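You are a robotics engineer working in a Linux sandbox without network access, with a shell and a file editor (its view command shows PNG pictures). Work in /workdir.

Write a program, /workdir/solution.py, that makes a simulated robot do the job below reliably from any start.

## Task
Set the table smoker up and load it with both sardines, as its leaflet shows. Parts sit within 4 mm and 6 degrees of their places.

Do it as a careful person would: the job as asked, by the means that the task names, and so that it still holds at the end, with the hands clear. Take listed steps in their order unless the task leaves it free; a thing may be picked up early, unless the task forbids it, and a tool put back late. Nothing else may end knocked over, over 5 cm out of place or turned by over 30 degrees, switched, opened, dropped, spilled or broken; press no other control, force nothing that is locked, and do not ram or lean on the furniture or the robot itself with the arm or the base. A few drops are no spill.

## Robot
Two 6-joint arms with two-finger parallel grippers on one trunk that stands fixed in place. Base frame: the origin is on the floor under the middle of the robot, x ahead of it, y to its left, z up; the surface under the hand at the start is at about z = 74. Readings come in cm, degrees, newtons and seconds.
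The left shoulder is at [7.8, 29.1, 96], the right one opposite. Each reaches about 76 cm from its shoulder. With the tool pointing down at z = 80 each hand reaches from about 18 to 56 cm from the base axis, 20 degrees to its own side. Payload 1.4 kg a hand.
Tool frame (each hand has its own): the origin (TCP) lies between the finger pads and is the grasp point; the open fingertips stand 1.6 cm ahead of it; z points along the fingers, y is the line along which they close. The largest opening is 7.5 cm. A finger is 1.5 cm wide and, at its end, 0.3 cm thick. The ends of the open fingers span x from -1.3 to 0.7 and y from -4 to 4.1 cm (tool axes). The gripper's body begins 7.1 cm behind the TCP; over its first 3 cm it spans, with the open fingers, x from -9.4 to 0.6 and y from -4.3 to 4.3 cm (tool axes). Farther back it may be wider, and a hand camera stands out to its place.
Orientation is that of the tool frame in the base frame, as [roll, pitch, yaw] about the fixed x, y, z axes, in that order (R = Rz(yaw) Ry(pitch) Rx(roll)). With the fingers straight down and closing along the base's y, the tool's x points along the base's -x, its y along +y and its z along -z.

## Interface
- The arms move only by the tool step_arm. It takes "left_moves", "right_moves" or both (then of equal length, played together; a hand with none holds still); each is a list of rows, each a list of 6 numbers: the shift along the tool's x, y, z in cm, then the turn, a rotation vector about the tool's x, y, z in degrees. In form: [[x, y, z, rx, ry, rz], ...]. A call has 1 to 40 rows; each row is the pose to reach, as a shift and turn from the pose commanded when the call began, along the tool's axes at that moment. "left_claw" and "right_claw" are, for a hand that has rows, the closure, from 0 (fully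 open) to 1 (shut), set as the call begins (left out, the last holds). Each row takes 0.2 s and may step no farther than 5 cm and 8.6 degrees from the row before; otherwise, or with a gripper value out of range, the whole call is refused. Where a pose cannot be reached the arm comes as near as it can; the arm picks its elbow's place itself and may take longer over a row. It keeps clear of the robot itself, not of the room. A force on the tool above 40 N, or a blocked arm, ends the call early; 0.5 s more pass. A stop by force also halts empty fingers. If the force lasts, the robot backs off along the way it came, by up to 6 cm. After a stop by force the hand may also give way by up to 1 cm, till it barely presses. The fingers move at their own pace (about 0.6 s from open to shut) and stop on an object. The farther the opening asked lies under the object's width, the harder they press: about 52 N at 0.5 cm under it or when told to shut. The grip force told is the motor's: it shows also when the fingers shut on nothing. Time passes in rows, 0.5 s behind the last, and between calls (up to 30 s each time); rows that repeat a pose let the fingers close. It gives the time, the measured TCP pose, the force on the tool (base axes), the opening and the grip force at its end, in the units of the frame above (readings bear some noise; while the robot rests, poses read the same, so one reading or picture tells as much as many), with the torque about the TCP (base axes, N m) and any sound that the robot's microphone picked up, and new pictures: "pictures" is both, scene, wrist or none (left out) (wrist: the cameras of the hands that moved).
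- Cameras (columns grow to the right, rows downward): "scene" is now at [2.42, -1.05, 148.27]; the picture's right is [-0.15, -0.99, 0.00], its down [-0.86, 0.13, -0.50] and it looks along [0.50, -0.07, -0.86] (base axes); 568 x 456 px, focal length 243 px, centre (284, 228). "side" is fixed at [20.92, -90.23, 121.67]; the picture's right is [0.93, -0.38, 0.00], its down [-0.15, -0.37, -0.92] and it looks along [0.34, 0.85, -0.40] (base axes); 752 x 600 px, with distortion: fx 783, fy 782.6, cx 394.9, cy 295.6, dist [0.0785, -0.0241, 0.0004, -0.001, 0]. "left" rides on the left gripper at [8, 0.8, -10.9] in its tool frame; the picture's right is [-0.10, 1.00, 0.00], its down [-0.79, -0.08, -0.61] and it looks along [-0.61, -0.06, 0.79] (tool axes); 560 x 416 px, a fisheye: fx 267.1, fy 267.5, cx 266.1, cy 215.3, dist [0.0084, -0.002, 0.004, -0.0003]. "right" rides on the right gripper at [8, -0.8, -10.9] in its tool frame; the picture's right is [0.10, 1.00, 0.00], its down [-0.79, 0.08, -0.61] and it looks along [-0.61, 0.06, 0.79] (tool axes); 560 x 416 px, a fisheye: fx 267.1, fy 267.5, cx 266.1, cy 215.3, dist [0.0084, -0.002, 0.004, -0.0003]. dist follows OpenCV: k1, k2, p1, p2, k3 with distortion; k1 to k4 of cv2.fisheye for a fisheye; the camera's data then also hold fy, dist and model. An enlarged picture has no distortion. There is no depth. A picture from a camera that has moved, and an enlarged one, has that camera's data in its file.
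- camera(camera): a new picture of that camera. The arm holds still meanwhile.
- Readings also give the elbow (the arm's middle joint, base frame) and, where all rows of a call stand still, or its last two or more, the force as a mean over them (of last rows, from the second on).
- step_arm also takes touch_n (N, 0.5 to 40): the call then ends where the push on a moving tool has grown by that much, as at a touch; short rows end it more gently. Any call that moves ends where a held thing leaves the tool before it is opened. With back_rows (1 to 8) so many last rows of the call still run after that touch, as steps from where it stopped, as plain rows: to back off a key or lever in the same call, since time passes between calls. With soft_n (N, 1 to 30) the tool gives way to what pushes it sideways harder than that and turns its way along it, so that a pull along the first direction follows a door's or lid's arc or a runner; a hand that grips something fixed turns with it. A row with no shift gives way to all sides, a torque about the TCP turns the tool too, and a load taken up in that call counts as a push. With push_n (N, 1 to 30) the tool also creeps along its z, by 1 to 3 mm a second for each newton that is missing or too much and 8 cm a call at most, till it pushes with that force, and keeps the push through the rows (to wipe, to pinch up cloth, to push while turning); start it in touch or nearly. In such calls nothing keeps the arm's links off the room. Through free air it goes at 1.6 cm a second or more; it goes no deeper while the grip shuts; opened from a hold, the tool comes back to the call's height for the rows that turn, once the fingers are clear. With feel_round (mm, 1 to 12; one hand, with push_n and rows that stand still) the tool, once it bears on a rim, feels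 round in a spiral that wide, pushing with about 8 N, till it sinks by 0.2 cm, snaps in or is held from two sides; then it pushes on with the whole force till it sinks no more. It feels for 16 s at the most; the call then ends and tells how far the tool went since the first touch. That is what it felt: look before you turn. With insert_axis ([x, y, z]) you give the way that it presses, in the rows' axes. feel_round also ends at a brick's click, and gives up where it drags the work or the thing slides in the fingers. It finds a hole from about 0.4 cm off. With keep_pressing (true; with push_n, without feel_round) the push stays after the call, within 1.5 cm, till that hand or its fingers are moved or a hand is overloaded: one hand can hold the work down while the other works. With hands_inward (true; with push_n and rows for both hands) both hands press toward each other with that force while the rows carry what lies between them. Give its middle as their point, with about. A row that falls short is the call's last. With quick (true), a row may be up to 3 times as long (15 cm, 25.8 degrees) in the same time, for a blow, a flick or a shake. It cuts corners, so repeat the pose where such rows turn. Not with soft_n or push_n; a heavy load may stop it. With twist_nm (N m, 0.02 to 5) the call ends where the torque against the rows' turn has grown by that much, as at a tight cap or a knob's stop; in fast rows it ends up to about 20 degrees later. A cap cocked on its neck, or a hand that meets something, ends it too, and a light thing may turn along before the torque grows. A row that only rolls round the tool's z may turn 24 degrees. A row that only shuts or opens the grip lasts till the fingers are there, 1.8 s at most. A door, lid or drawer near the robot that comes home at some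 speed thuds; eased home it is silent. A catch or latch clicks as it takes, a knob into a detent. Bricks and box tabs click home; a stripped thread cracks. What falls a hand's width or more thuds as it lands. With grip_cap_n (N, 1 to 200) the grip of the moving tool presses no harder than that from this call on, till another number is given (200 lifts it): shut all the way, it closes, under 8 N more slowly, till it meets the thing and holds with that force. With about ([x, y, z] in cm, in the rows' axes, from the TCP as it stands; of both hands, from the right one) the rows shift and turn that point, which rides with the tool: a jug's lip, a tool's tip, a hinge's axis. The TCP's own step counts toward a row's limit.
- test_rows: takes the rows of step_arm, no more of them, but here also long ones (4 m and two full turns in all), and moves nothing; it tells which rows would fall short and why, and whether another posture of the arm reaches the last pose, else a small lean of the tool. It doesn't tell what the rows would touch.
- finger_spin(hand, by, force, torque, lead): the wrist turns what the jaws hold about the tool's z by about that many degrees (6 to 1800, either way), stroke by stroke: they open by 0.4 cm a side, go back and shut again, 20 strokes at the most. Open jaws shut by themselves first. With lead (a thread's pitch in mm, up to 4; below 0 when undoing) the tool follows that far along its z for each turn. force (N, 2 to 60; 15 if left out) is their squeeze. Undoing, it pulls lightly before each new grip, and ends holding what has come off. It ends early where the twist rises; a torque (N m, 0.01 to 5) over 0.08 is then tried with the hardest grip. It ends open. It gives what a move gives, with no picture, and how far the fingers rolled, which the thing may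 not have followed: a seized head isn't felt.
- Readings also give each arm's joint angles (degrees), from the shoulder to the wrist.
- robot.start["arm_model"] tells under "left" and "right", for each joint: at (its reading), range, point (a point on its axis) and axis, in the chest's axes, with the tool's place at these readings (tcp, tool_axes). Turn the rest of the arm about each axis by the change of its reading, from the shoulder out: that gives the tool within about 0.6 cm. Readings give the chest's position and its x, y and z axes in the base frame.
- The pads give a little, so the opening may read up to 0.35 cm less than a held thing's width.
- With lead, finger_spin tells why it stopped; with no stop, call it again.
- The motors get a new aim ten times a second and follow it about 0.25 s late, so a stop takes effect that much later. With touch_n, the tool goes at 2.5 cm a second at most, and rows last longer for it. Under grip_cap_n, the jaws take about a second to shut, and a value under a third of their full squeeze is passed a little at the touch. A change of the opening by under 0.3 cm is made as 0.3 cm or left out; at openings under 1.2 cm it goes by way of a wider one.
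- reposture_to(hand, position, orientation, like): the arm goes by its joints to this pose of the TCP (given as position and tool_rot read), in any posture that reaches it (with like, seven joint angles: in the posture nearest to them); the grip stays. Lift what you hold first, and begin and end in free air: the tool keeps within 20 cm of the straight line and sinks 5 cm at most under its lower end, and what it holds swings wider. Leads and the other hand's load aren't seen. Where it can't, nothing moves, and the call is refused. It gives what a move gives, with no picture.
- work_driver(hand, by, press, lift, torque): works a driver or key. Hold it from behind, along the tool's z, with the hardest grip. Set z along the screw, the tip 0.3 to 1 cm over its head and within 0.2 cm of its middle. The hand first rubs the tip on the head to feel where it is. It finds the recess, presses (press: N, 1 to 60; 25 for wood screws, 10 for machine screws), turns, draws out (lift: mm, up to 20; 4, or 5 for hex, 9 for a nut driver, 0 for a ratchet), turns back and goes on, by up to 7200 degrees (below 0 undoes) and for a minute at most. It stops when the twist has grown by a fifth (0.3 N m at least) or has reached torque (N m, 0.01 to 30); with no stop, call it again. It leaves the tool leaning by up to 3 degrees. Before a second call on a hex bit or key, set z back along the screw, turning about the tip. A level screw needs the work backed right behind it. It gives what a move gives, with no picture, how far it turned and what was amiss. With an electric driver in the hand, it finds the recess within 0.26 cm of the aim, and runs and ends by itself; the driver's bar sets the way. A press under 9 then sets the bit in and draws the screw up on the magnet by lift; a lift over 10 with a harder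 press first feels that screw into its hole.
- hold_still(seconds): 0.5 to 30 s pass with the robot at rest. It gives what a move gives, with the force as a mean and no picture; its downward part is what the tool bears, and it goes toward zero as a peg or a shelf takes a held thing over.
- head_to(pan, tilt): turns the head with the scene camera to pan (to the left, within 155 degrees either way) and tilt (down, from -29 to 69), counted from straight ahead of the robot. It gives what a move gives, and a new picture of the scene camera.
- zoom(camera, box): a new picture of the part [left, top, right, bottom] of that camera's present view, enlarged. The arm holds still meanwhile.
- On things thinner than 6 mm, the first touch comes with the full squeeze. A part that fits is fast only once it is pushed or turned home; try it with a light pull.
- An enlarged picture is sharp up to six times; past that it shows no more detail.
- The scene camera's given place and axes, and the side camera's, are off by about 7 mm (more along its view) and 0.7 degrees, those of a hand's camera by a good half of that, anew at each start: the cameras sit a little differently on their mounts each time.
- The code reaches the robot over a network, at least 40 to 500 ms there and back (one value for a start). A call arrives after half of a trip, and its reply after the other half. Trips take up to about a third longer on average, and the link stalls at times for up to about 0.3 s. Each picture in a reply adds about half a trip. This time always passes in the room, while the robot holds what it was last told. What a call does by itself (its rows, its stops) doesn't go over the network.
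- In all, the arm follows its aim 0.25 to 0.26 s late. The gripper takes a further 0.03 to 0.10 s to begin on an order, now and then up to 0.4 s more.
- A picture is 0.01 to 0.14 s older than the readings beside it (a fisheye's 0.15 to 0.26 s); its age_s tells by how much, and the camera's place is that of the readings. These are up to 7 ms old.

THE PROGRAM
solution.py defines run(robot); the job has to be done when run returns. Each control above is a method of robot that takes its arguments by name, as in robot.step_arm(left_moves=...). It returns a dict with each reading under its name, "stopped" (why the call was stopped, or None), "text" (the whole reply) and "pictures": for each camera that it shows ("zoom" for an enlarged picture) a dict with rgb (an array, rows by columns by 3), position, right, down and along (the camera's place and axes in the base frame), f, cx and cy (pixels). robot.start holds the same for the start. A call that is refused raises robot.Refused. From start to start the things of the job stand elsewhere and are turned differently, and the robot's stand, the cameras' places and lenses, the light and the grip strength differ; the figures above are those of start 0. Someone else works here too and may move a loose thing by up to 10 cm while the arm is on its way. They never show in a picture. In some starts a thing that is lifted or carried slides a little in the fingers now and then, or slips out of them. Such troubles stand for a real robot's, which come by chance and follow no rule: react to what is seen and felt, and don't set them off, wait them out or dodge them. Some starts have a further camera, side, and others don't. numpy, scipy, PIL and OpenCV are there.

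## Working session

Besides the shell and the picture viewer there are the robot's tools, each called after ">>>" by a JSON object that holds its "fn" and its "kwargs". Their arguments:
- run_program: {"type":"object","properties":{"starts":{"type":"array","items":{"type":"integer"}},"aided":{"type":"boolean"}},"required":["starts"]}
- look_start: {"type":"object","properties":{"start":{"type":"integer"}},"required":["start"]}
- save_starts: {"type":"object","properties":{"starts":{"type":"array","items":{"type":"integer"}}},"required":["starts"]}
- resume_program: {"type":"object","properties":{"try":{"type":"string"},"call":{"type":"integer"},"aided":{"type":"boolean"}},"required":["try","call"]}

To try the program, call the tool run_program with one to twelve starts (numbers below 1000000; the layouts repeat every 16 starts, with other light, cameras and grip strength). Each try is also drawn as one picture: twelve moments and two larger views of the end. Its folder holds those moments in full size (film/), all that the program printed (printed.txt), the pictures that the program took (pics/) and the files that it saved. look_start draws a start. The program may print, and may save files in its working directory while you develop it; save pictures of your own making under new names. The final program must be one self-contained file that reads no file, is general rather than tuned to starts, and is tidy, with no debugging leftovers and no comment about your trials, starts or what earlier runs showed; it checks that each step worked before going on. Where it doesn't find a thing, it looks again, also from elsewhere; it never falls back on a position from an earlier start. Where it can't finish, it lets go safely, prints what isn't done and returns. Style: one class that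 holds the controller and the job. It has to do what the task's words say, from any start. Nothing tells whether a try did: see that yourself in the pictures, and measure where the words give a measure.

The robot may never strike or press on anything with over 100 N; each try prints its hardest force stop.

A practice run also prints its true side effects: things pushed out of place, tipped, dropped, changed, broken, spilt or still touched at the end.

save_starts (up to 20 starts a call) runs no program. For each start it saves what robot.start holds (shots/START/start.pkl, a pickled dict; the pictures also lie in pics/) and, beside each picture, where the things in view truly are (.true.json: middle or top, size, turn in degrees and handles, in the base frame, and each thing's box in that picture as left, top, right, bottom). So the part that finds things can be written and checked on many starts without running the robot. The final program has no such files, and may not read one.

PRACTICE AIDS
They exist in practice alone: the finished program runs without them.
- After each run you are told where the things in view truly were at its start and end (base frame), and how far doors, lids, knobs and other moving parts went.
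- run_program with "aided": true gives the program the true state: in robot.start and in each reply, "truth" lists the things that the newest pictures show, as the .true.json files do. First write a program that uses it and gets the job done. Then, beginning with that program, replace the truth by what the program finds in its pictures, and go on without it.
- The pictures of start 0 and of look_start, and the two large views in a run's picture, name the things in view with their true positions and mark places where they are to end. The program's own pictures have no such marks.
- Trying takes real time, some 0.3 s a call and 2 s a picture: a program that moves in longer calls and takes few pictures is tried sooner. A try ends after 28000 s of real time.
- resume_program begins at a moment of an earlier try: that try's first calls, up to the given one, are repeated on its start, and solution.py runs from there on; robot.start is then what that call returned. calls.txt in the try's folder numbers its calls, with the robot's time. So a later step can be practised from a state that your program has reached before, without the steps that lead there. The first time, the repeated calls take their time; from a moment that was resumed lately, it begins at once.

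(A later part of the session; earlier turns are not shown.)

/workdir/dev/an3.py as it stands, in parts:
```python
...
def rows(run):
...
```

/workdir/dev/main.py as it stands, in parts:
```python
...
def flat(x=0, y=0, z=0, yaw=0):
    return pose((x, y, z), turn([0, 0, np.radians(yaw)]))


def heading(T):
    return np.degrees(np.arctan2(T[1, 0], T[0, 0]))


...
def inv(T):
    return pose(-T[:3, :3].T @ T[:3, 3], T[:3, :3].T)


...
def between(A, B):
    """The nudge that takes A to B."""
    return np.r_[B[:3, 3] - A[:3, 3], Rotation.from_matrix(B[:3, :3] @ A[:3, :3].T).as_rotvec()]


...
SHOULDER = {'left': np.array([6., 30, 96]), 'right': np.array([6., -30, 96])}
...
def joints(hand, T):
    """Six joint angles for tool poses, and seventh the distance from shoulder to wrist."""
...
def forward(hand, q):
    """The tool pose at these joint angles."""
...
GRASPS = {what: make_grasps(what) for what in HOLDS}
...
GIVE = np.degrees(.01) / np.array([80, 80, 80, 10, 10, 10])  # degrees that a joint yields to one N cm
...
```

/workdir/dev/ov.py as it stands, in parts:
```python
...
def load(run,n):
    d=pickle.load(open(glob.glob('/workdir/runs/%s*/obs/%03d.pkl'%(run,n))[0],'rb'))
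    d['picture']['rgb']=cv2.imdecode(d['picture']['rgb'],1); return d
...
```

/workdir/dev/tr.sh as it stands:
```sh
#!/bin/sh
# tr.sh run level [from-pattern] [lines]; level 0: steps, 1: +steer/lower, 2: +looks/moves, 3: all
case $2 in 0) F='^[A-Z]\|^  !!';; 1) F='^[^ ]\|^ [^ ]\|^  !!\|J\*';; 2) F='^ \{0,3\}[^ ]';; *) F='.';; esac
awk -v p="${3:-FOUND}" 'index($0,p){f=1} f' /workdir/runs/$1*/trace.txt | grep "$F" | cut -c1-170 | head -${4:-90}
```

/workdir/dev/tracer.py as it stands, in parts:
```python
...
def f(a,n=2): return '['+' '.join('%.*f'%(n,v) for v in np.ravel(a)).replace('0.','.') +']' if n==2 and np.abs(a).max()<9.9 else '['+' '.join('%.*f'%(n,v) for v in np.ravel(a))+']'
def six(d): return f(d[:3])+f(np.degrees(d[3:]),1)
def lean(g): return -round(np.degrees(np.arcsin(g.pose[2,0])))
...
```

```bash
cd /workdir; dev/tr.sh 012_start2 0 FOUND 36; dev/tr.sh 012_start2 2 "SEAT lid" 44;  dev/tr.sh 012_start11 2 "PICK stand" 34
```

```text
FOUND sta[51 -5]116 pan[46 24]81 lid[29 22]96 pla[52 -28]17 bur[36 -12]0 tra[29 2]90 sar[27 2]-90 sar[32 2]-90 rac[32 -31]65 cup[28 -12]-0 missing 
PICK burner right lean 15 [0.0 0.0 1.8] side 135 t=4
SEAT burner far [50.6 -5.2 74.6] strain 0.0
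SEATED burner [.12 .03 .54 .00] true [-0.0 -0.1 0.0 0.0 0.0] err[.03 -.01 -.03 .00]
PICK stand right lean 15 [0.0 0.0 0.9] side -154 t=106
ARRANGED [50.4 -5.2] 116 -> [43.4 -5.2] 86
PICK pan left lean 15 [0.0 -5.7 6.6] side -99 t=180
SEAT pan far [43.4 -5.3 80.2] strain 0.0
SEATED pan [.14 .12 .45 .03] true [0.0 -0.1 -0.0 0.0 0.0] err[-.08 .01 .12 .03]
PICK cup right lean 15 [0.0 0.0 1.4] side -105 t=272
SEAT cup far [43.5 -5.3 80.6] strain 0.0
SEATED cup [.03 .05 .40 .00] true [-0.0 -0.0 -0.0 -0.0 0.0] err[-.01 .00 -.05 .00]
PICK plate right lean 15 [0.0 0.0 3.0] side -163 t=352
SEAT plate far [43.5 -5.4 80.6] strain 0.0
SEATED plate [.06 .04 .24 .09] true [-0.0 0.1 0.0 0.0 0.0] err[-.04 -.09 .04 .09]
PICK rack right lean 15 [0.0 0.0 2.0] side -115 t=474
SEAT rack far [43.4 -5.4 84.3] strain 0.0
SEATED rack [.24 .01 .44 .11] true [0.2 -0.1 -0.0 0.0 0.0] err[-.08 -.13 .06 .11]
PICK sardine 1 right lean 20 [-1.2 0.0 0.9] side -90 t=575
SEAT sardine 1 far [46.1 -5.6 84.7] strain 0.0
SEATED sardine 1 [.02 .07 2.36 .12] true [-0.1 2.8 -0.0 0.0 0.0] err[.10 -.09 .14 .11]
PICK sardine 2 right lean 10 [-1.2 0.0 0.9] side -90 t=651
SEAT sardine 2 far [40.6 -5.2 84.7] strain 0.0
SEATED sardine 2 [0.17 0.14 10.61 1.09] true [0.2 -2.4 -0.0 1.0 0.0] err[.01 -.20 .16 .10]
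PICK lid left lean 30 [0.0 0.0 2.7] side 110 t=756
SEAT lid far [43.4 -5.4 87.2] strain 0.0
FOUND  missing {'lid'}
TROUBLE not found: lid
FOUND  missing {'lid'}
TROUBLE not found: lid
FOUND  missing {'lid'}
TROUBLE not found: lid
FOUND  missing {'lid'}
TROUBLE not found: lid
FOUND  missing {'lid'}
TROUBLE not found: lid
SEAT lid far [43.4 -5.4 87.2] strain 0.0
  move l 39 dq [-31.1 44.9 -94.4 41.3 6.2 -22.1] qerr [0.0 -0.7 0.2 -0.3 -0.7 -0.3] err [-.08 -.19 .57] F [-9 7 -5]
   #183 l lid*92 [.00 .00 .00][0.1 0.0 -0.0] 
   #184 s pan*92 sta*86 lid*83 [.74 .21 -.26][-1.5 0.8 -0.5] err[-.09 .02 .07]0.0
  move l 6 dq [0.2 -1.2 6.7 -5.0 2.1 1.2] qerr [0.1 0.6 -0.2 0.0 -0.0 -0.1] err [.06 .06 -.42] F [7 -5 0]
   #185 l lid*92 [-.00 -.00 -.00][-0.0 0.0 -0.0] 
   #186 s pan*94 sta*83 lid*71 [.15 .22 .01][0.3 -0.0 0.0] err[-.10 -.07 -.04]0.1
   #187 l lid*92 [-.00 -.00 -.00][-0.0 0.0 -0.0] 
   #188 s pan*96 sta*82 lidJ*88 handJ* [-.04 .60 -.25][0.2 1.0 -0.7] err[-.13 -.66 -.17]-0.3
   #189 l lid*92 [.01 .09 -.00][1.1 -0.1 0.0] 
   #190 s pan*96 sta*84 lid*87 [-.03 .31 -.23][-0.1 0.1 -0.0] err[-.08 -1.04 -.11]0.2
   #191 l lid*91 [-.00 .00 -.00][0.0 0.0 0.0] 
   #192 s pan*96 sta*87 lid*87 [-.04 .26 -.17][-0.0 0.0 -0.1] err[-.05 -1.30 -.23]-0.1
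 steer lid 3 [.38 -.01] side 0.40 z[-.20 .34]
 lower lid 0.0 6 [-.04 .08] side 0.10 z[.06 .56] F [-2 2 5]
   #193 l lid*89 [-.01 .01 -.01][0.0 -0.1 -0.0] 
   #194 s pan*94 sta*82 lid*89 [.03 -.13 -.06][-0.0 -0.0 0.0] err[-.03 -1.29 -.16]-0.1
   #195 l lid*89 [-.00 .00 -.00][0.0 -0.0 -0.0] 
   #196 s pan*97 sta*85 lid*87 [-.04 .24 -.09][-0.0 -0.1 0.3] err[-.03 -1.58 -.14]0.0
   #197 l lid*92 [-.00 .00 -.00][-0.0 -0.0 -0.0] 
   #198 s pan*96 sta*85 lid*86 [-.02 .19 -.09][-0.1 -0.1 0.1] err[-.02 -1.74 -.12]0.2
   #199 l lid*89 [-.00 .00 .00][-0.1 0.0 -0.0] 
   #200 s pan*97 sta*86 lid*86 [-.20 .23 -.09][-0.0 -0.3 0.2] err[-.02 -2.18 -.21]-0.8
 steer lid 9 [.33 -.25] side 0.45 z[-.32 .31]
 lower lid 0.0 5 [-.09 .03] side 0.11 z[.39 .75] F [-8 6 -0]
   #201 l lid*91 [-.00 .00 .00][-0.1 0.0 -0.0] 
   #202 s pan*95 sta*83 lid*85 [.11 .07 -.09][0.0 -0.1 0.1] err[-.03 -2.20 -.19]0.0
   #203 l lid*89 [-.00 .00 -.00][-0.0 0.0 -0.0] 
   #204 s pan*95 sta*86 lidJ*83 handJ* [.01 .52 -.26][-0.2 -0.8 0.5] err[-.02 -2.71 -.19]0.1
   #205 l lid*89 [.01 .08 .05][-0.8 0.0 0.0] 
   #206 s pan*95 sta*86 lidJ*82 handJ* [-.05 .50 -.33][-0.3 -1.0 0.5] err[.03 -3.24 -.18]0.2
   #207 l lid*88 [-.00 .10 .04][-0.8 0.2 -0.1] 
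   #208 s pan*97 sta*86 lid*81 [.01 .37 -.22][0.0 -0.3 0.2] err[.02 -3.76 -.37]-0.1
 steer lid 5 [.43 -.10] side 0.47 z[-.20 .47]
 lower lid 0.0 7 [-.13 .07] side 0.17 z[.27 .95] F [-4 2 2]
   #209 l lid*77 [.00 -.01 .01][0.2 -0.1 0.1] 
   #210 s pan*94 sta*87 lid*83 [-.03 .03 -.12][-0.1 -0.2 0.1] err[.07 -3.79 -.31]0.1
   #211 l lid*78 [.00 -.01 -.00][0.3 -0.1 0.0] 
   #212 s pan*96 sta*85 lid*80 [-.05 .34 -.08][0.1 -0.2 0.2] err[.09 -4.11 -.20]0.2
   #213 l lid*77 [.00 -.00 .00][0.1 -0.0 -0.0] 
   #214 s pan*96 sta*85 lidJ*80 handJ* [-.07 .44 -.27][-0.2 -0.7 0.4] err[.05 -4.64 -.27]0.1
   #215 l lid*85 [.02 .05 .09][-0.7 0.0 0.1] 
   #216 s pan*97 sta*85 lid*79 [-.00 .23 -.16][-0.1 -0.2 0.1] err[.07 -4.87 -.39]-0.3
 steer lid 6 [.34 -.13] side 0.41 z[-.44 .26]
PICK stand right lean 45 [0.0 0.0 0.9] side -162 t=210
  move r 34 dq [46.3 59.4 -48.3 -56.6 -10.0 25.7] qerr [-0.0 0.1 -0.1 0.2 0.0 -0.1] err [-.02 -.06 -.06] F [1 -0 2]
  grip right 7.5 -> 7.5 0.0
   #43 r sta*80 [1.13 .30 -.64][0.1 2.5 3.5] 
  move r 9 dq [-0.8 3.3 6.2 -10.1 4.7 1.0] qerr [0.1 -0.0 -0.0 0.2 -0.0 0.1] err [-.06 .03 .02] F [0 1 3]
   #44 r sta*82 [-.26 -.02 .07][-0.1 -0.2 0.0] 
   #45 r sta*81 [-.07 .03 -.02][-0.0 -0.0 -0.1] 
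 steer right 1 [.00 -.04] side 0.05 z[-.01 .03]
 lower right 0.1 2 [-.15 -.05] side 0.18 z[.05 .08] F [-2 -1 4]
   #46 r sta*83 [-.03 .01 .01][0.0 -0.1 -0.1] 
  grip right 0.0 -> 5.97 55.4
TROUBLE the right hand was stopped: stopped in row 13 (right hand): the arm was blocked; the comma
TROUBLE the right hand was stopped: stopped in row 5 (right hand): the arm was blocked; the comman
TROUBLE the right hand was stopped: stopped in row 5 (right hand): the arm was blocked; the comman
TROUBLE the right hand was stopped: stopped in row 5 (right hand): the arm was blocked; the comman
TROUBLE the right hand was stopped: stopped in row 5 (right hand): the arm was blocked; the comman
TROUBLE the right hand was stopped: stopped in row 5 (right hand): the arm was blocked; the comman
TROUBLE the right hand was stopped: stopped in row 5 (right hand): the arm was blocked; the comman
TROUBLE the right hand was stopped: stopped in row 5 (right hand): the arm was blocked; the comman
TROUBLE the right hand was stopped: stopped in row 5 (right hand): the arm was blocked; the comman
TROUBLE the right hand was stopped: stopped in row 5 (right hand): the arm was blocked; the comman
TROUBLE the right hand was stopped: stopped in row 5 (right hand): the arm was blocked; the comman
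TROUBLE the right hand was stopped: stopped in row 5 (right hand): the arm was blocked; the comman
TROUBLE the right hand was stopped: stopped in row 5 (right hand): the arm was blocked; the comman
TROUBLE the right hand was stopped: stopped in row 5 (right hand): the arm was blocked; the comman
TROUBLE the right hand was stopped: stopped in row 5 (right hand): the arm was blocked; the comman
TROUBLE the right hand was stopped: stopped in row 5 (right hand): the arm was blocked; the comman
TROUBLE the right hand was stopped: stopped in row 5 (right hand): the arm was blocked; the comman
TROUBLE the right hand was stopped: stopped in row 5 (right hand): the arm was blocked; the comman
TROUBLE the right hand was stopped: stopped in row 5 (right hand): the arm was blocked; the comman
TROUBLE the right hand was stopped: stopped in row 5 (right hand): the arm was blocked; the comman
TROUBLE the right hand was stopped: stopped in row 5 (right hand): the arm was blocked (hand on so
TROUBLE the right hand was stopped: stopped in row 11 (right hand): the arm was blocked; the comma
TROUBLE Not done: pan, cup, plate, rack, sardine 1, sardine 2, lid
```

View /workdir/runs/012_start11/film.png

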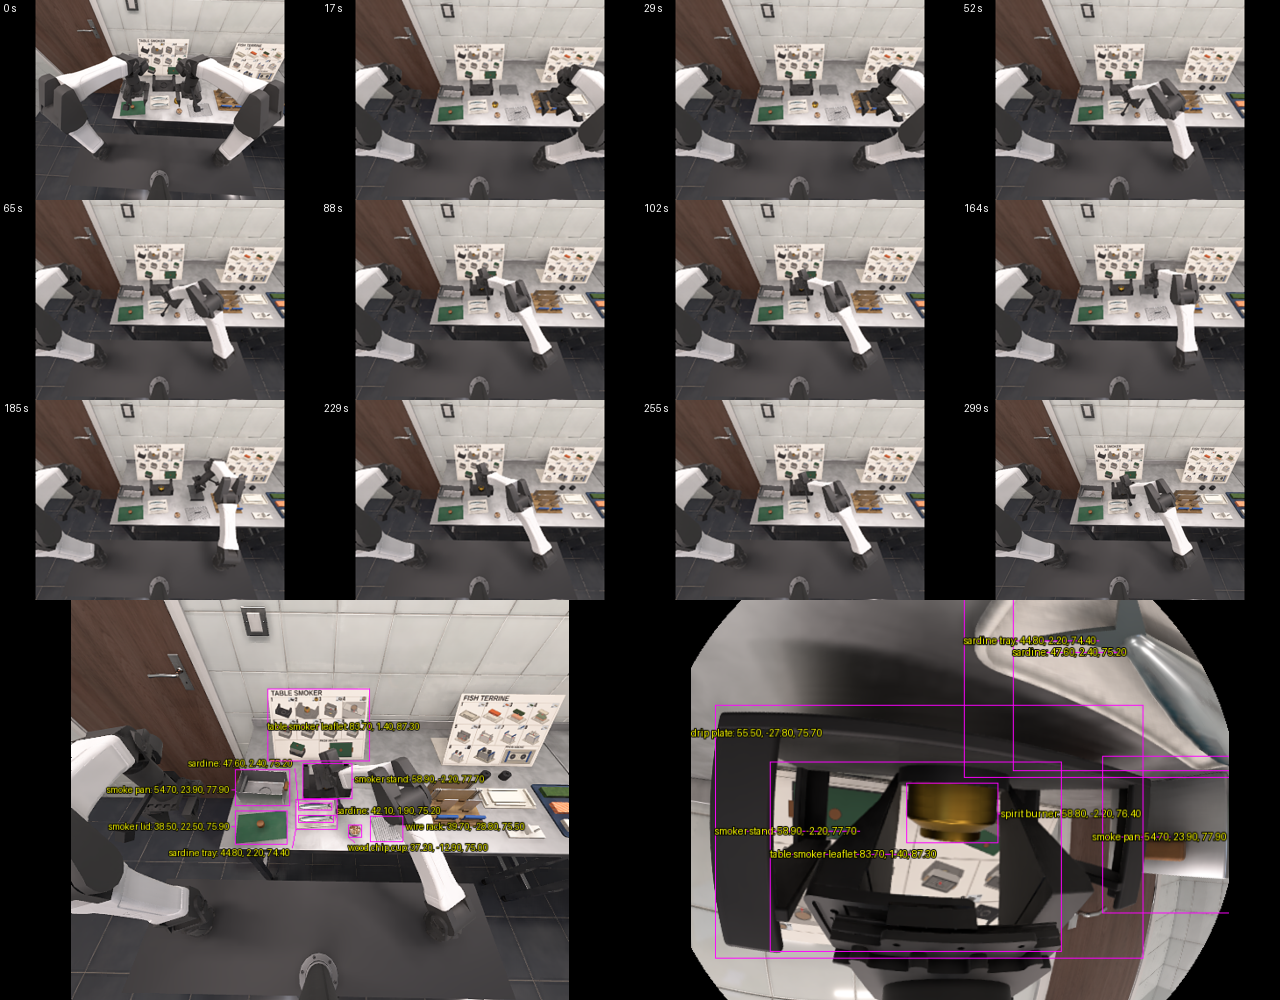

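```bash
cd /workdir/dev; export OMP_NUM_THREADS=1; python ov.py 012_start2 a.png c3 k1.1 184 186 188 192 200 187; cat > an6.py <<'E'
import sys,glob,pickle
from tracer import *
tape,_=pickle.load(open(glob.glob('/workdir/runs/%s*/tape.pkl'%sys.argv[1])[0],'rb')); h=sys.argv[2]
for op,a,x in tape:
    if op=='note' and h+'_position' in a[0] and float(sys.argv[3])<a[0].get('clock',0)<float(sys.argv[4]):
        r=a[0]; print(r['clock'],r[h+'_position'],r[h+'_joint angles'][:7],r[h+'_wrist_force'],r[h+'_opening'],str(r['stopped'])[:110])
E
python an6.py 012_start11 right 244 262; grep -n "^ *9[0-9] " ../runs/012_start11/calls.txt | head -5
```

```text
246.1 [61.58, -0.43, 76.71] [29.2, 64.3, 0.0, 65.8, 3.2, 97.4, 10.9] [-3.6, -2.2, 5.2] 5.97 None
250.0 [61.46, -0.33, 77.03] [29.3, 63.6, 0.0, 66.4, 3.0, 97.0, 10.8] [4.4, 3.2, -4.0] 5.95 stopped in row 13 (right hand): the arm was blocked; the commanded pose is now the measured one
252.3 [61.41, -0.3, 76.94] [29.3, 63.5, 0.0, 67.1, 2.1, 97.0, 10.7] [1.1, 0.0, 0.3] 5.95 stopped in row 5 (right hand): the arm was blocked; the commanded pose is now the measured one
254.6 [61.39, -0.28, 76.93] [29.3, 63.3, 0.0, 67.9, 1.0, 97.0, 10.6] [-1.1, -0.1, 0.6] 5.95 stopped in row 5 (right hand): the arm was blocked; the commanded pose is now the measured one
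256.9 [61.39, -0.3, 76.93] [29.3, 63.0, 0.0, 68.8, -0.1, 97.0, 10.5] [-1.8, -0.2, 1.5] 5.95 stopped in row 5 (right hand): the arm was blocked; the commanded pose is now the measured one
259.2 [61.39, -0.31, 76.92] [29.3, 62.8, 0.0, 69.4, -1.0, 97.1, 10.4] [-0.7, 0.1, 1.1] 5.95 stopped in row 5 (right hand): the arm was blocked; the commanded pose is now the measured one
261.5 [61.39, -0.32, 76.92] [29.3, 62.6, 0.0, 70.3, -2.2, 97.1, 10.3] [-1.0, -0.8, 1.0] 5.95 stopped in row 5 (right hand): the arm was blocked; the commanded pose is now the measured one
90:90 235.9 s camera
91:91 238.7 s step_arm
92:92 239.0 s camera
93:93 241.4 s step_arm
94:94 243.1 s step_arm
```

View /workdir/v/a.png

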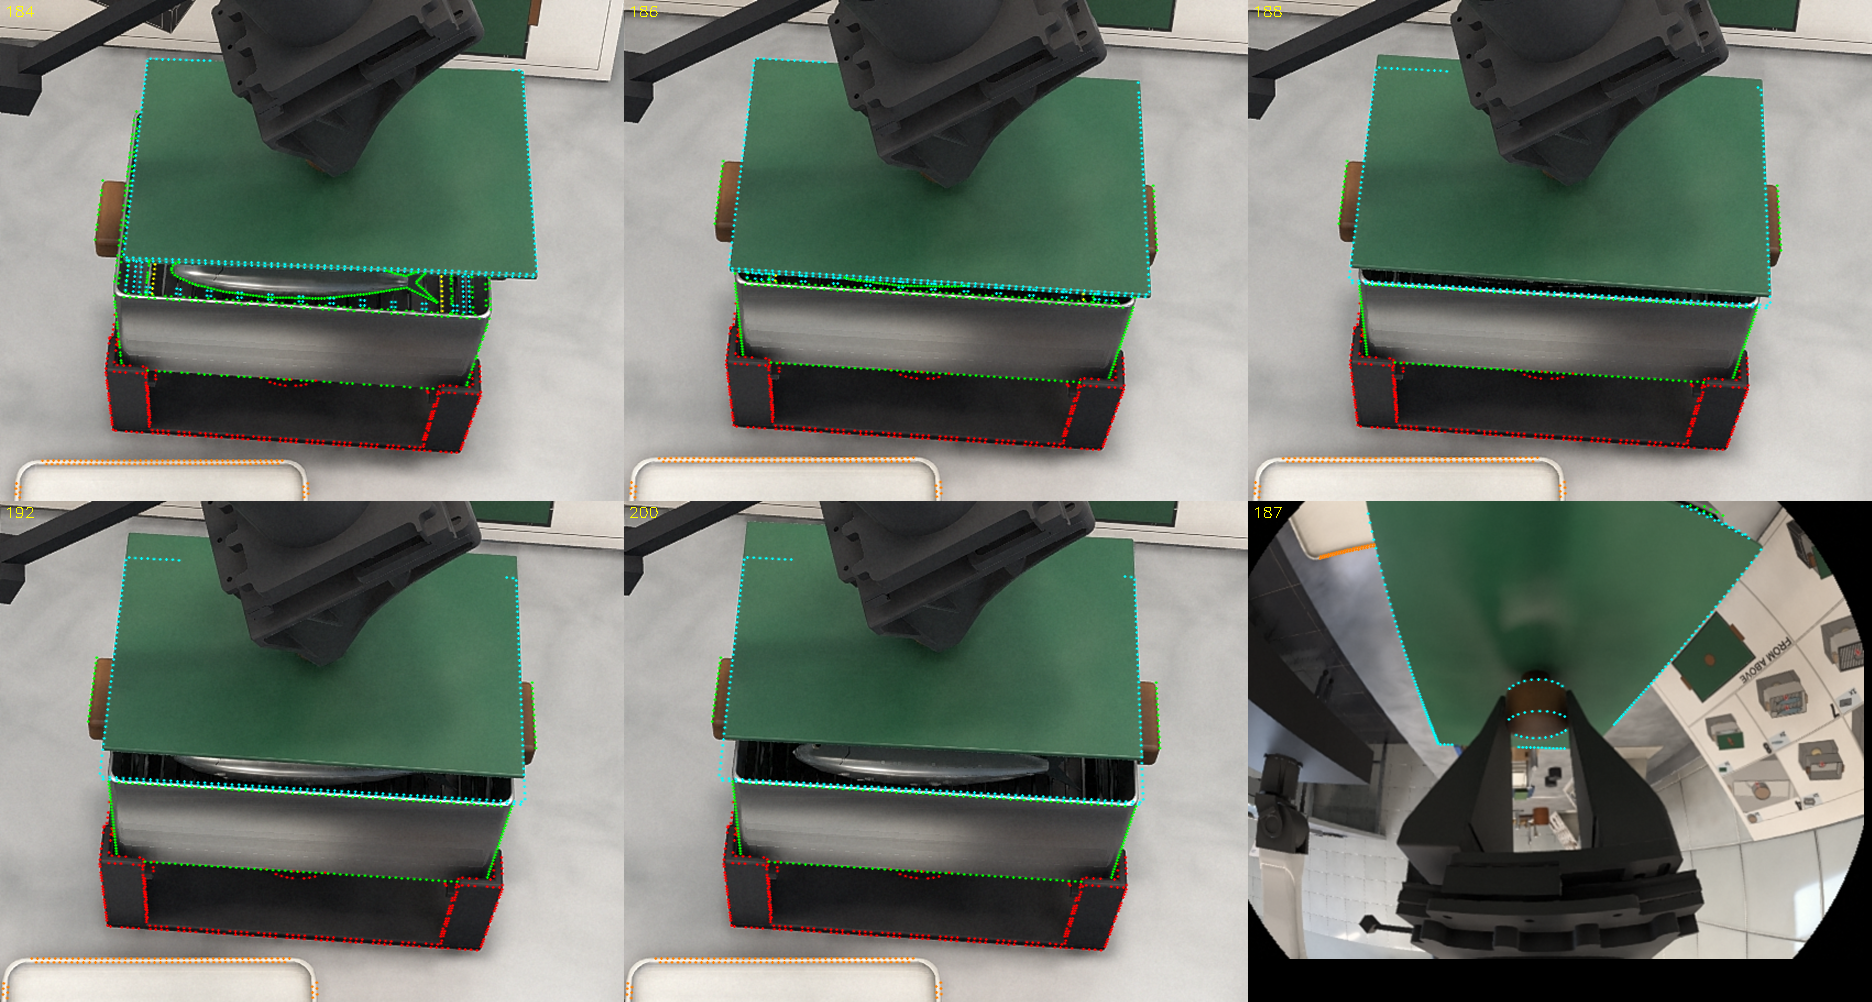

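```bash
cd /workdir/dev; export OMP_NUM_THREADS=1; cat > an7.py <<'E'
from tracer import *
import glob
for fn in sorted(glob.glob('/workdir/runs/01[02]*/moves.pkl')):
    M=pickle.load(open(fn,'rb')); rows=[]
    for m in M:
        d=between(forward(m['hand'],m['q1']),forward(m['hand'],m['aim']))
        if 'stand' in m['load']: rows.append('%.1fcm/%.1fdeg/q%.1f z%+.1f'%(np.linalg.norm(d[:3]),np.degrees(np.linalg.norm(d[3:])),np.abs(m['aim']-m['q1']).max(),forward(m['hand'],m['q1'])[2,3]-forward(m['hand'],m['route'][-1])[2,3]))
    if rows: print(fn[14:25],rows[:12])
    mx=max(M,key=lambda m:np.linalg.norm(between(forward(m['hand'],m['q1']),forward(m['hand'],m['aim']))[:3]))
for lean_,x,y in((45,62,-.5),(35,62,-.5),(30,54,-4),(15,50,-5),(25,54,4)):
    g=[g for g in GRASPS['stand'] if lean(g)==lean_]; h='right' if y<1 else 'left'
    a=np.degrees(np.arctan2(SHOULDER[h][1]-y,6-x))
    g=min(g,key=lambda g:abs((heading(g.pose)-a+180)%360-180)); T=flat(x,y,74)@g.pose; q=joints(h,T)
    H=[(forward(h,q[:6]+s)@inv(g.pose))[2,3] for s in np.vstack([np.zeros(6),np.eye(6)])]
    sag=-11*GIVE*np.degrees(np.array(H[1:])-H[0]); d=between(T,forward(h,q[:6]-sag))
    print(lean_,x,'span %.1f'%q[6],f(sag,1),six(d))
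E
python an7.py
```

```text
010_start1/ ['8.0cm/8.9deg/q6.6 z-0.7', '8.1cm/11.1deg/q7.8 z-0.8', '9.1cm/13.0deg/q7.7 z-0.8', '9.6cm/13.5deg/q7.7 z-0.7', '6.4cm/10.9deg/q5.3 z+0.5', '6.1cm/10.8deg/q5.6 z+0.6', '5.9cm/11.0deg/q6.4 z+0.9']
010_start2/ ['8.9cm/11.1deg/q6.4 z-0.6', '9.4cm/11.9deg/q6.6 z-0.6', '7.7cm/11.8deg/q4.4 z-1.1', '10.5cm/15.2deg/q8.1 z-1.0', '12.0cm/16.4deg/q8.3 z-0.9', '11.2cm/16.0deg/q8.4 z-0.7', '11.7cm/17.2deg/q8.6 z-0.5', '11.4cm/17.2deg/q8.4 z-0.1', '11.2cm/16.9deg/q8.1 z+0.0', '7.3cm/12.6deg/q7.0 z+0.2', '7.0cm/12.7deg/q7.2 z+0.4', '6.7cm/12.4deg/q7.4 z+0.7']
010_start8/ ['8.6cm/10.2deg/q6.2 z-0.5', '7.1cm/8.3deg/q6.8 z-0.3', '7.6cm/9.8deg/q7.4 z-0.7', '7.8cm/10.6deg/q7.4 z-0.6', '4.9cm/8.7deg/q4.0 z+0.3', '4.9cm/9.4deg/q5.1 z+0.6', '4.9cm/10.1deg/q6.3 z+0.8']
012_start2/ ['7.8cm/9.4deg/q6.1 z-0.5', '7.2cm/9.6deg/q7.0 z-0.6', '7.6cm/10.0deg/q7.5 z-0.8', '7.9cm/11.1deg/q7.5 z-0.6', '7.6cm/11.6deg/q7.4 z-0.1', '4.5cm/7.8deg/q3.1 z+0.0', '4.6cm/7.9deg/q3.5 z+0.2', '4.6cm/8.3deg/q4.4 z+0.4']
45 62 span 46.7 [-0.0 4.8 2.9 9.1 -0.3 -0.0] [4.82 2.58 9.99][7.9 -14.9 0.2]
35 62 span 50.6 [-0.0 4.8 2.8 6.6 -0.2 -0.0] [4.25 2.29 8.63][6.7 -12.5 0.1]
30 54 span 44.0 [-0.0 4.1 2.4 5.3 -0.2 -0.0] [4.04 2.23 6.30][5.8 -10.4 0.1]
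15 50 span 46.7 [-0.0 3.8 2.0 1.2 -0.1 -0.0] [2.41 1.40 4.35][3.6 -6.1 0.0]
25 54 span 46.2 [-0.0 4.1 2.3 4.0 -0.0 -0.0] [3.60 -1.93 5.78][-4.9 -9.2 0.0]
```

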